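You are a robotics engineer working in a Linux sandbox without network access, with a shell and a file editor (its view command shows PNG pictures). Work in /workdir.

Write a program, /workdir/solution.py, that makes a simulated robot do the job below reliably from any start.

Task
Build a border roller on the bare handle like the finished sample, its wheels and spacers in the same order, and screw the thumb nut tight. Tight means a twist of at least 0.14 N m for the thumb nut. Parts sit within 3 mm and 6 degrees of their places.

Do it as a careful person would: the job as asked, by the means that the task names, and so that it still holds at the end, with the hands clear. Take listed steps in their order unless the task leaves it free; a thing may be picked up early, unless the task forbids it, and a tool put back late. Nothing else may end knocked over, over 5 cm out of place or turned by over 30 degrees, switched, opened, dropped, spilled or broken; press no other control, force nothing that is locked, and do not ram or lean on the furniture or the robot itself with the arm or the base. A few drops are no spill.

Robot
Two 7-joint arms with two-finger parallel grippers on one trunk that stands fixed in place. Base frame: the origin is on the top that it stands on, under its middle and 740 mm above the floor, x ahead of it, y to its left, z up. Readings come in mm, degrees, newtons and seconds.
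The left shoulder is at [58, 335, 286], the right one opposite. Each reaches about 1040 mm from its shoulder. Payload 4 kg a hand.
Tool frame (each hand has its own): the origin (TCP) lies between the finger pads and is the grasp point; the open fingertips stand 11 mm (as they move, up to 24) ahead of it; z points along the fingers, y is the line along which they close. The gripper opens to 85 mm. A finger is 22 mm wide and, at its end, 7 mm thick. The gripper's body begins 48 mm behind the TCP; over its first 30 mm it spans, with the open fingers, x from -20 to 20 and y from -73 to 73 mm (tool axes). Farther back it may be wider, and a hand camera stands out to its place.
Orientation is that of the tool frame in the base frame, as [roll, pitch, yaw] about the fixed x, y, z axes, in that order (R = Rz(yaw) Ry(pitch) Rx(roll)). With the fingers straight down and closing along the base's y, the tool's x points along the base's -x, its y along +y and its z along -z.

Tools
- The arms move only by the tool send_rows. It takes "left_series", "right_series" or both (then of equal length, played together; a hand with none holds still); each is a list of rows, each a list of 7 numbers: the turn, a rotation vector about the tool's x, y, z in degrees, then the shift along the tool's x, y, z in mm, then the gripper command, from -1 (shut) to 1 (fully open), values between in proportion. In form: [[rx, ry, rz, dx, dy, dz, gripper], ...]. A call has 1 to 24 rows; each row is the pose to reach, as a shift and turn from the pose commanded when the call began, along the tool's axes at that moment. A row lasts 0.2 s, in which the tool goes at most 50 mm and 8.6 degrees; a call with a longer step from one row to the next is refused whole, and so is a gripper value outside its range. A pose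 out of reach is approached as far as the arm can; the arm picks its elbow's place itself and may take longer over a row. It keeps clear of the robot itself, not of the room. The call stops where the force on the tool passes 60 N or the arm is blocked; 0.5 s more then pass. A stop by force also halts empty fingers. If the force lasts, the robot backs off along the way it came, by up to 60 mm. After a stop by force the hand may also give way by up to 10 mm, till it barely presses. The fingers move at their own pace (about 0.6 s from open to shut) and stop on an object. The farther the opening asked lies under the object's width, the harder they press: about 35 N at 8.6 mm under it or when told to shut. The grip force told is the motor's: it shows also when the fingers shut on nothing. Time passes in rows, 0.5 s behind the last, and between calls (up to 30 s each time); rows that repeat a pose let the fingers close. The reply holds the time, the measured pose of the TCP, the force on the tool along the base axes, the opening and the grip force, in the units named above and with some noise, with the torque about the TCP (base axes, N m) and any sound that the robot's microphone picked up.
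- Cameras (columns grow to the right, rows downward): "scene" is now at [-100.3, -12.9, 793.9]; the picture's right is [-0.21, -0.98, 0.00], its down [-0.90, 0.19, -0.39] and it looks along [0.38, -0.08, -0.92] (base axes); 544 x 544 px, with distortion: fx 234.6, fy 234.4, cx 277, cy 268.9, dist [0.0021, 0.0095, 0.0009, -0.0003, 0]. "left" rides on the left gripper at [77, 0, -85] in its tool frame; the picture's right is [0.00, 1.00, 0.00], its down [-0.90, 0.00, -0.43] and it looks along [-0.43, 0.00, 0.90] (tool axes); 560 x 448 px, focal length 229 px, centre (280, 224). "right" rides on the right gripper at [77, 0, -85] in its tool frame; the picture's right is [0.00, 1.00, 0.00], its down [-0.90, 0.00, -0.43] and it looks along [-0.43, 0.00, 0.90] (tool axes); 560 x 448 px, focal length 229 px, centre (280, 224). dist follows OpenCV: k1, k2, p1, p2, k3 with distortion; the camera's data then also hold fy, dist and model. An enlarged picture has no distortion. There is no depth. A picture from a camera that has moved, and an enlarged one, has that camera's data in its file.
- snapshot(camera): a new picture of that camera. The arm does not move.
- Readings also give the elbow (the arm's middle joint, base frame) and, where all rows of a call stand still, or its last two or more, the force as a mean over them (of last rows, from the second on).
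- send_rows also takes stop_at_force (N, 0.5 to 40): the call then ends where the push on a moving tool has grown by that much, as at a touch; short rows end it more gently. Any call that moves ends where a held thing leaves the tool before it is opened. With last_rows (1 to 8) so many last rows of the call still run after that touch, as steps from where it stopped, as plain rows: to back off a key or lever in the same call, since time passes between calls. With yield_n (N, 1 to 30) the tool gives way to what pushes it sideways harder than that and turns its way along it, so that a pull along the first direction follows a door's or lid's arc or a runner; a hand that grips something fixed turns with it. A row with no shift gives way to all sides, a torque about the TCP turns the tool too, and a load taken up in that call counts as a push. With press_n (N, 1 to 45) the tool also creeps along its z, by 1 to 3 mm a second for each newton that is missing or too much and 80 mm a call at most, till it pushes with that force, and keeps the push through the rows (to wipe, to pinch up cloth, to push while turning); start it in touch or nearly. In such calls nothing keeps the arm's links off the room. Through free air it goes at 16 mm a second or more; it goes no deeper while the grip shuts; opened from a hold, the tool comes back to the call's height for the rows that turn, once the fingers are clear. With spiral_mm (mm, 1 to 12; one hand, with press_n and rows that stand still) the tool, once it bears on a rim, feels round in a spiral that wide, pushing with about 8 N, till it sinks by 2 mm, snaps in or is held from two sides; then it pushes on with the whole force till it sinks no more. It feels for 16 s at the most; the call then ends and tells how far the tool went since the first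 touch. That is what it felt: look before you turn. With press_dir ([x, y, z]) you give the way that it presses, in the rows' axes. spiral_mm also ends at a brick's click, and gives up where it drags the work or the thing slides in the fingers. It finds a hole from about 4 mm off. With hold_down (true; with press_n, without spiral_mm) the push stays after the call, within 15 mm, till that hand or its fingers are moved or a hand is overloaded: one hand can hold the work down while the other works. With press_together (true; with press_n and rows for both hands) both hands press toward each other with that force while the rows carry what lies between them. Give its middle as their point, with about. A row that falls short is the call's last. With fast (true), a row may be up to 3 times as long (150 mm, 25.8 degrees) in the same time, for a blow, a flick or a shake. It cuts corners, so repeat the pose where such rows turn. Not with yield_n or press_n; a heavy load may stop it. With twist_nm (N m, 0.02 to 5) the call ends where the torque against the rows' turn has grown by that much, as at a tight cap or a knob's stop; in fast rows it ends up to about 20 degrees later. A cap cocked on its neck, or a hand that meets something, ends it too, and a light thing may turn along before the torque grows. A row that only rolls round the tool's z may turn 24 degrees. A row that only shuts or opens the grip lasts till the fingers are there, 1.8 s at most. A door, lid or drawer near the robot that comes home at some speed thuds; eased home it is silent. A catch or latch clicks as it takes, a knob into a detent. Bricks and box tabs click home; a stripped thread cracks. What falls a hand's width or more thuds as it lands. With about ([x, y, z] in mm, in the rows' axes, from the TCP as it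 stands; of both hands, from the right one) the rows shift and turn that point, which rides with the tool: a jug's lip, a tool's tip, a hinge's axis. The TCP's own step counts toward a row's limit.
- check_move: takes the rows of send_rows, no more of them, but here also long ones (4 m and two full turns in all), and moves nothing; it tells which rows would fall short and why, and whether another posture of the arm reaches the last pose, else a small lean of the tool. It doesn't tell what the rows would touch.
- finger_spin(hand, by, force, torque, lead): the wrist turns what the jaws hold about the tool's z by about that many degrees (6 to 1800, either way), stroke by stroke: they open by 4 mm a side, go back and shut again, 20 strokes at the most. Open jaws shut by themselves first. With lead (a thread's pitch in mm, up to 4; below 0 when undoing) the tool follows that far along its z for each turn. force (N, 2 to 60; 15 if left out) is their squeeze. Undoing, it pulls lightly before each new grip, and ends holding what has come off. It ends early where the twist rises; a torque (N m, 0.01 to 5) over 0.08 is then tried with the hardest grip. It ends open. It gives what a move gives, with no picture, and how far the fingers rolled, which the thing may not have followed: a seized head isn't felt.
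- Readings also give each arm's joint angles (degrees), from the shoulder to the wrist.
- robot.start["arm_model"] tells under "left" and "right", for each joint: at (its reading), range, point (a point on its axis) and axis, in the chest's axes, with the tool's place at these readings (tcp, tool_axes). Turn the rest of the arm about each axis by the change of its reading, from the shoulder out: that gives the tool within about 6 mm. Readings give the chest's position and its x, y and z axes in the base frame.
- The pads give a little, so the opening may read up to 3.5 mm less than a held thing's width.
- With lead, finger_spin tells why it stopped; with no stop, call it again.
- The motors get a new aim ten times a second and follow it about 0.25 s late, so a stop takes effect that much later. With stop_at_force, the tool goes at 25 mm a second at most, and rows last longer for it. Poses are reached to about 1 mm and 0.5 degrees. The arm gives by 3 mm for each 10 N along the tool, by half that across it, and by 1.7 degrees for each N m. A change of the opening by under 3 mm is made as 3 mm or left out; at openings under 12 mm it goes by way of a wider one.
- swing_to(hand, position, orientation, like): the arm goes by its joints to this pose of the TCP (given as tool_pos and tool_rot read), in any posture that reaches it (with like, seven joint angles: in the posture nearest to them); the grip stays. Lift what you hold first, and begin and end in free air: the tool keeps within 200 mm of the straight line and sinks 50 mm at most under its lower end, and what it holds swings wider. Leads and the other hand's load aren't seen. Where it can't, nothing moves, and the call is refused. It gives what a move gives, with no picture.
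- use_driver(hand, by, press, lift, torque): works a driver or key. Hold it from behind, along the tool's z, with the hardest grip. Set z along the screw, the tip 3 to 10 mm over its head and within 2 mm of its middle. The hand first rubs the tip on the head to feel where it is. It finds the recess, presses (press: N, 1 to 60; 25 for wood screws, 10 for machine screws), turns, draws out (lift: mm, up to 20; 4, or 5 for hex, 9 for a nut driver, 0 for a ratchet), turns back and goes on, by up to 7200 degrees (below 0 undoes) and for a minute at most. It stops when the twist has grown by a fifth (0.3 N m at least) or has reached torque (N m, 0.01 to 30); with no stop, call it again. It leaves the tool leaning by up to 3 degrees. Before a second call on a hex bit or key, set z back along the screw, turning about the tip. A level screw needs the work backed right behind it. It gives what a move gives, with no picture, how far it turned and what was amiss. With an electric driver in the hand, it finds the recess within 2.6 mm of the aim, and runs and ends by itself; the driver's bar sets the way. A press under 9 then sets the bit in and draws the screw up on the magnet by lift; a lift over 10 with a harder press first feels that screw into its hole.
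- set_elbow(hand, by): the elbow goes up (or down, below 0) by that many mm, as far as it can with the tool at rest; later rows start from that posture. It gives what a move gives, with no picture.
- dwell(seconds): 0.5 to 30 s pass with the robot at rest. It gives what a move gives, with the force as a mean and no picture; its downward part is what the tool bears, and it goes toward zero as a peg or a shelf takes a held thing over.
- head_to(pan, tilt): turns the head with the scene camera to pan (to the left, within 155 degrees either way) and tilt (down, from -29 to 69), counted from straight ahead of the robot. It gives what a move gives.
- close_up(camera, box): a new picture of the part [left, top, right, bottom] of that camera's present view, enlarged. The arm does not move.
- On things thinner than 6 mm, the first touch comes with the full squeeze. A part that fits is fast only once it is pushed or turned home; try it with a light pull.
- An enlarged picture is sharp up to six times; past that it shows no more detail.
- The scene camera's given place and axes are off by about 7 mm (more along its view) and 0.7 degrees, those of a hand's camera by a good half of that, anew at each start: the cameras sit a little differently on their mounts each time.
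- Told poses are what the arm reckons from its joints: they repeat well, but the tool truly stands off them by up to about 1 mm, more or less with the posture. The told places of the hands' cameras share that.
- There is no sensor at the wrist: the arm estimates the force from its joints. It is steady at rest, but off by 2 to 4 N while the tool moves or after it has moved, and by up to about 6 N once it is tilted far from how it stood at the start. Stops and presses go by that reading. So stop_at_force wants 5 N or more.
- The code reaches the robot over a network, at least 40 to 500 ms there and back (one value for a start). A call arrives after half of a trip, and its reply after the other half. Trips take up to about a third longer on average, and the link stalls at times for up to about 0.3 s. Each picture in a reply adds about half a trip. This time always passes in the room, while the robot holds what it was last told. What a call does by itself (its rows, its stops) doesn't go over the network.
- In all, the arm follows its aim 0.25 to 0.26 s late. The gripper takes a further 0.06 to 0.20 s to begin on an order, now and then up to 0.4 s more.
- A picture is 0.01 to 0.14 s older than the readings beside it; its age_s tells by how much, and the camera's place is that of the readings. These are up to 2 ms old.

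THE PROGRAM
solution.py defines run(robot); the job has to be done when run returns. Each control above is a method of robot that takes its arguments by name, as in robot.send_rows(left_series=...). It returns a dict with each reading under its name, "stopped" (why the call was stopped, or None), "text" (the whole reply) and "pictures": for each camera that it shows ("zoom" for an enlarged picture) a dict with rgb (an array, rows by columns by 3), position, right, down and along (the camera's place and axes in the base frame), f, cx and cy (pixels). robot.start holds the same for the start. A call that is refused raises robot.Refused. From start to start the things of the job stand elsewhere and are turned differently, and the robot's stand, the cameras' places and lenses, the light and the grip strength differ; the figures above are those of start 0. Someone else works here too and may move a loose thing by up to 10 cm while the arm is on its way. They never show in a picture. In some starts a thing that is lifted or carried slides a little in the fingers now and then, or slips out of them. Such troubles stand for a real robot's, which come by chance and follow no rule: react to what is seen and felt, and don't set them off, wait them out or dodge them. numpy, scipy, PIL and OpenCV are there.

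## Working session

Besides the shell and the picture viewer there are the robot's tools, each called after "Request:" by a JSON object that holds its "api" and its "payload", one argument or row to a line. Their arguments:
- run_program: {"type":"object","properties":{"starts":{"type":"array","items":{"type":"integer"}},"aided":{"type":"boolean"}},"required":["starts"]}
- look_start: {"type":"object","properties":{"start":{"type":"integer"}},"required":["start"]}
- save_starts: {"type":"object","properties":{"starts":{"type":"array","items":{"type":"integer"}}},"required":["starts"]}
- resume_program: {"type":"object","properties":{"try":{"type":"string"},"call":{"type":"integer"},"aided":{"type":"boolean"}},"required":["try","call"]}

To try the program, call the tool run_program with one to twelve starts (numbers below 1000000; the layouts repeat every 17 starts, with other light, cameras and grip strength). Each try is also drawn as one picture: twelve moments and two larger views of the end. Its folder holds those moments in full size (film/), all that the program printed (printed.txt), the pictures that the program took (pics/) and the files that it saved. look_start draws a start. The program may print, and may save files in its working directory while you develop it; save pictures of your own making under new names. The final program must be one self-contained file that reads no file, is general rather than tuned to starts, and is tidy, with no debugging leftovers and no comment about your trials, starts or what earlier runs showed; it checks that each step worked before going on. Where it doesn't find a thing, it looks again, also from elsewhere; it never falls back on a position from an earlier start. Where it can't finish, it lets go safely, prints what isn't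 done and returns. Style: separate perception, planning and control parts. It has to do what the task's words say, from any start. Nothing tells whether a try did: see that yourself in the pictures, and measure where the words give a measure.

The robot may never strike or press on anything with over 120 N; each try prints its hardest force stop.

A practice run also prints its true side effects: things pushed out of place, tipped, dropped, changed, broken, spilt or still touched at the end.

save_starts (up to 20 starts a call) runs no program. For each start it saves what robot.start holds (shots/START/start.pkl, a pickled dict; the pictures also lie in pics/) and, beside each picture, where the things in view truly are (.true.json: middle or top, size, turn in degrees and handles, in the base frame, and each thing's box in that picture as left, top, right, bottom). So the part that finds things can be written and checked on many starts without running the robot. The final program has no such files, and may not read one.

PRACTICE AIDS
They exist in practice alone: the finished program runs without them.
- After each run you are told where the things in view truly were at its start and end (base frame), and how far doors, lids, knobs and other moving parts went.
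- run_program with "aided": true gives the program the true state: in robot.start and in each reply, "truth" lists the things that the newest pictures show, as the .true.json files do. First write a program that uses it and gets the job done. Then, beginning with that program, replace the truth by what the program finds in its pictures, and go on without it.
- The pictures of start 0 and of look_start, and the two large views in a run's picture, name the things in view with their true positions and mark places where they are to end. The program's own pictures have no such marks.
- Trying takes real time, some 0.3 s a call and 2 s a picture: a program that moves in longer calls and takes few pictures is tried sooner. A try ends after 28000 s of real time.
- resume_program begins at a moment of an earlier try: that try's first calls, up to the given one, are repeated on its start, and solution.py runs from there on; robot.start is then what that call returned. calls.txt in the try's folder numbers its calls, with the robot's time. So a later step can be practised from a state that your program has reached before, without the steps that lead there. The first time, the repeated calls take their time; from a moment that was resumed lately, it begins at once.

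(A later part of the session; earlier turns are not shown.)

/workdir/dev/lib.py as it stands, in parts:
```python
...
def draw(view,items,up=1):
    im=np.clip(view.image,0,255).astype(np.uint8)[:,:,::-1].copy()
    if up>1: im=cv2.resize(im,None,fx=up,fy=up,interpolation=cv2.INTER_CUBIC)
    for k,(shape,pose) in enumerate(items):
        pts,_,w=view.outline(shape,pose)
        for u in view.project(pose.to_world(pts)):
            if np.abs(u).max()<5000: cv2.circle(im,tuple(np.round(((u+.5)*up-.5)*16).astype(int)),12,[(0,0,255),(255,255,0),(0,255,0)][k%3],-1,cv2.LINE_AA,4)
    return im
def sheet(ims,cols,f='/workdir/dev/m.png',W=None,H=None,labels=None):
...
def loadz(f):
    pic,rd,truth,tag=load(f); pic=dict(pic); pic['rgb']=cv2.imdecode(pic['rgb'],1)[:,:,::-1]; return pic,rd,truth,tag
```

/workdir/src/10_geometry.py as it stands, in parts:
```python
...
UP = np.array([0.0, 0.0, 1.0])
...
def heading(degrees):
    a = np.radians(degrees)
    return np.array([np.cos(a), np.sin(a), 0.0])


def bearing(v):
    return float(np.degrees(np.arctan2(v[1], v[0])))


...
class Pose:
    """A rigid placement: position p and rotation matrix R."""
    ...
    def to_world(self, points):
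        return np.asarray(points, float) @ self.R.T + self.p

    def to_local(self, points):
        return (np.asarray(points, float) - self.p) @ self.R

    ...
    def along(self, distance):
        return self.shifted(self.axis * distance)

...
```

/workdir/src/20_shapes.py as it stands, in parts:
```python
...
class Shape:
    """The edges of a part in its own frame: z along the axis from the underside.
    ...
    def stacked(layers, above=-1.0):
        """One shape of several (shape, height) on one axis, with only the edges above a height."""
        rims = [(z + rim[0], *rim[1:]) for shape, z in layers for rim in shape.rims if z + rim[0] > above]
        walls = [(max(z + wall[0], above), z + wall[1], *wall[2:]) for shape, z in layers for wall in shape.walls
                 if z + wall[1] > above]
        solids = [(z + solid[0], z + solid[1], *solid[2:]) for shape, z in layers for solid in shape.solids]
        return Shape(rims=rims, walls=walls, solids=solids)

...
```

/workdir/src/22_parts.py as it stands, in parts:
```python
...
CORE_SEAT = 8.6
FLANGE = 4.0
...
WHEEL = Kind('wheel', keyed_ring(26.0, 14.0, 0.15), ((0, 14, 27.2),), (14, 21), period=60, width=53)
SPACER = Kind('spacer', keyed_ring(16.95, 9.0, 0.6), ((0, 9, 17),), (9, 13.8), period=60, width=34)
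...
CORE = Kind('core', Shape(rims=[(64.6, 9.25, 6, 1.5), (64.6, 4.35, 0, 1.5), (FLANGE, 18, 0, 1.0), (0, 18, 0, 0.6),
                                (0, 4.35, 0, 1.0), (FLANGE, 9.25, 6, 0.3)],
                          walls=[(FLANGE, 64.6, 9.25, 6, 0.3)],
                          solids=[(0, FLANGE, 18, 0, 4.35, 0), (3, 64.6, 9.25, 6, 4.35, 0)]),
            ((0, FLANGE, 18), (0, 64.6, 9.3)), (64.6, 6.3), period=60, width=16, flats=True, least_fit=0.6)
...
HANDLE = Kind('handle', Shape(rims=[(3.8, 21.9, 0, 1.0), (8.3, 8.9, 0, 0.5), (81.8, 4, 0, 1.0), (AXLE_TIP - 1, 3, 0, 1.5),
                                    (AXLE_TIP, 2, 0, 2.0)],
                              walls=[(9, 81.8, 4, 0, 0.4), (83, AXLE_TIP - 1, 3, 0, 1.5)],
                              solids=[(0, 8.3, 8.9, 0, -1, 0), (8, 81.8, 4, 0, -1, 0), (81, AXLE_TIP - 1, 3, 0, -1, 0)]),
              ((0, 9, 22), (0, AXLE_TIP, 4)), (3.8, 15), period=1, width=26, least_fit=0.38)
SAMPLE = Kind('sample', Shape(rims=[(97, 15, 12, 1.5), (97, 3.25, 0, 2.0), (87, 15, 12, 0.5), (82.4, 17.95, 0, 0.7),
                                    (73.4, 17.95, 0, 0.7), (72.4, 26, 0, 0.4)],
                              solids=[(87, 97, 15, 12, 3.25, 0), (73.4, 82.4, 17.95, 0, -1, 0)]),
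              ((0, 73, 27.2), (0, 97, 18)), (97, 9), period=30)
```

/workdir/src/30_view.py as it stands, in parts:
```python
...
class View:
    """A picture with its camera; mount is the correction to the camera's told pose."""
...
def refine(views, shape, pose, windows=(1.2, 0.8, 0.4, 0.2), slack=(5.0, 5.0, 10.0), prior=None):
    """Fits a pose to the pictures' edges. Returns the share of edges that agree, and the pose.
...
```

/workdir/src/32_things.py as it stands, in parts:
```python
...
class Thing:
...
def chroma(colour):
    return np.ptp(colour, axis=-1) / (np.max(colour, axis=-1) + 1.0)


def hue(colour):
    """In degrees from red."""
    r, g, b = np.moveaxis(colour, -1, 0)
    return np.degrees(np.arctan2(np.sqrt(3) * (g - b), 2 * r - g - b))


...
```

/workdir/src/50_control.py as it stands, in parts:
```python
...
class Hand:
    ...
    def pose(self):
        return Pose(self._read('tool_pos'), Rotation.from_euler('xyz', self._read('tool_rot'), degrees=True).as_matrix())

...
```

View /workdir/dev/m.png

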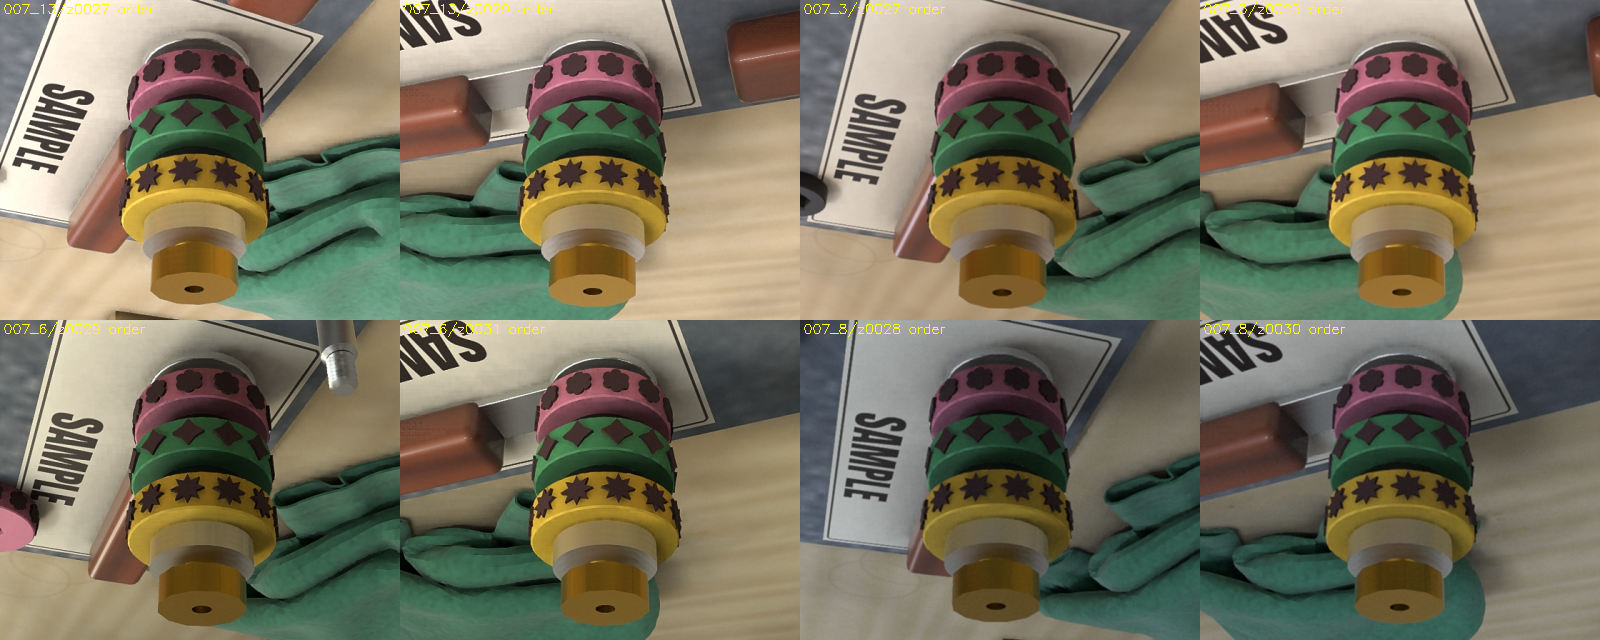

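```bash
cd /workdir; cat > src/33_sample.py <<'E'
def layer_heights(kinds):
    """The height of each layer's underside above the handle's, and then that of the top."""
    return CORE_SEAT + FLANGE + np.cumsum([0] + [kind.height for kind in kinds])


def wheel_colour(views, pose):
    """The colour of a stacked wheel between the dark stamps on its side, or None."""
    colours = []
    for view in views:
        facing = bearing(pose.to_local(view.camera.p))
        points = [26 * heading(facing + a) + z * UP for a in range(-50, 51, 3) for z in np.linspace(2, 12, 8)]
        colours += list(view.colours(pose.to_world(points)))
    if len(colours) < 50:
        return None
    vivid = sorted(colours, key=np.ptp)[-len(colours) // 3:]
    return np.median(vivid, 0)


def read_stack(views, pose):
    """The wheels and spacers on the roller at this pose, from the bottom up; None if that is not clear."""
    fits = []
    for kinds in set(itertools.permutations([WHEEL] * 3 + [SPACER] * 2)):
        layers = list(zip(kinds, layer_heights(kinds)))
        outside = Shape(rims=[(z + h, kind.width / 2 - 0.4, 0, 1.0) for kind, z in layers for h in (0.4, kind.height - 0.4)],
                        solids=[(z, z + kind.height, kind.width / 2 - 0.6, 0, -1, 0) for kind, z in layers])
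        fits.append((refine(views, outside, pose, windows=(1.2, 0.8), slack=(0.3, 0.3, 0.1))[0], layers))
    fits.sort(key=lambda fit: -fit[0])
    log('stack', [(round(s, 2), ''.join(k.name[0] for k, _ in l)) for s, l in fits[:3]])  # DBG
    stack = [Thing(kind, pose.along(z), colour=wheel_colour(views, pose.along(z)) if kind is WHEEL else None)
             for kind, z in fits[0][1]]
    clear = fits[0][0] > fits[1][0] + 0.03 and all(thing.colour is not None for thing in stack if thing.kind is WHEEL)
    return stack if clear else None


E
cat >> dev/lib.py <<'E'
def log(*a): print(*[np.round(x,2) if isinstance(x,(np.ndarray,float)) else x for x in a])
def viewz(f):
    pic,rd,tr,tag=loadz(f); v=View(pic,Pose(*rd['mount'])); v.rd,v.truth,v.tag=rd,tr,tag; return v
def tool(v,h='left'): return Pose(v.rd[h+'_tool_pos'],Rotation.from_euler('xyz',v.rd[h+'_tool_rot'],degrees=True).as_matrix())
np.set_printoptions(legacy='1.25')
E
cat > dev/t15.py <<'E'
exec(open('/workdir/dev/lib.py').read())
ims=[]
for s,top in [(6,[441.75,223.67]),(8,[442.6,211.39]),(13,[441.62,221.54]),(3,[407.98,187.74])]:
    vs=[v for v in map(viewz,sorted(glob.glob(f'runs/007_start{s}/z*.pkl'))) if v.tag=='order']
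    for v in vs:
        st=read_stack([v],Pose([*top,8])); print(st and [(t.kind.name,t.colour is not None and (round(hue(t.colour)),round(chroma(t.colour),2))) for t in st])
    kinds=[WHEEL,SPACER,WHEEL,SPACER,WHEEL]
    sh=Shape.stacked([(k.shape,z) for k,z in zip(kinds,layer_heights(kinds))]+[(SAMPLE.shape,0),(CORE.shape,CORE_SEAT),(HANDLE.shape,0)])
    ims.append(draw(vs[0],[(sh,Pose([*top,8]))],2)[:,250:870])
sheet(ims[1:],3,W=560,H=810)
E
python3 dev/t15.py
```

```text
stack [(0.78, 'wswsw'), (0.69, 'swwsw'), (0.68, 'wwssw')]
[('wheel', (0, 0.38)), ('spacer', False), ('wheel', (124, 0.43)), ('spacer', False), ('wheel', (42, 0.78))]
stack [(0.75, 'wswsw'), (0.7, 'swwsw'), (0.68, 'wwssw')]
[('wheel', (-5, 0.42)), ('spacer', False), ('wheel', (127, 0.45)), ('spacer', False), ('wheel', (44, 0.77))]
stack [(0.74, 'wswsw'), (0.66, 'swwsw'), (0.65, 'wwssw')]
[('wheel', (-19, 0.41)), ('spacer', False), ('wheel', (141, 0.48)), ('spacer', False), ('wheel', (46, 0.72))]
stack [(0.74, 'wswsw'), (0.67, 'swwsw'), (0.64, 'wwssw')]
[('wheel', (-24, 0.39)), ('spacer', False), ('wheel', (145, 0.49)), ('spacer', False), ('wheel', (47, 0.68))]
stack [(0.73, 'wswsw'), (0.65, 'swwsw'), (0.65, 'wwssw')]
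[('wheel', (-12, 0.42)), ('spacer', False), ('wheel', (131, 0.43)), ('spacer', False), ('wheel', (42, 0.74))]
stack [(0.75, 'wswsw'), (0.68, 'swwsw'), (0.66, 'wwssw')]
[('wheel', (-14, 0.41)), ('spacer', False), ('wheel', (134, 0.43)), ('spacer', False), ('wheel', (44, 0.73))]
stack [(0.77, 'wswsw'), (0.68, 'swwsw'), (0.65, 'wwssw')]
[('wheel', (-6, 0.46)), ('spacer', False), ('wheel', (126, 0.41)), ('spacer', False), ('wheel', (40, 0.76))]
stack [(0.76, 'wswsw'), (0.68, 'swwsw'), (0.65, 'wwssw')]
[('wheel', (-12, 0.41)), ('spacer', False), ('wheel', (133, 0.44)), ('spacer', False), ('wheel', (43, 0.74))]
```

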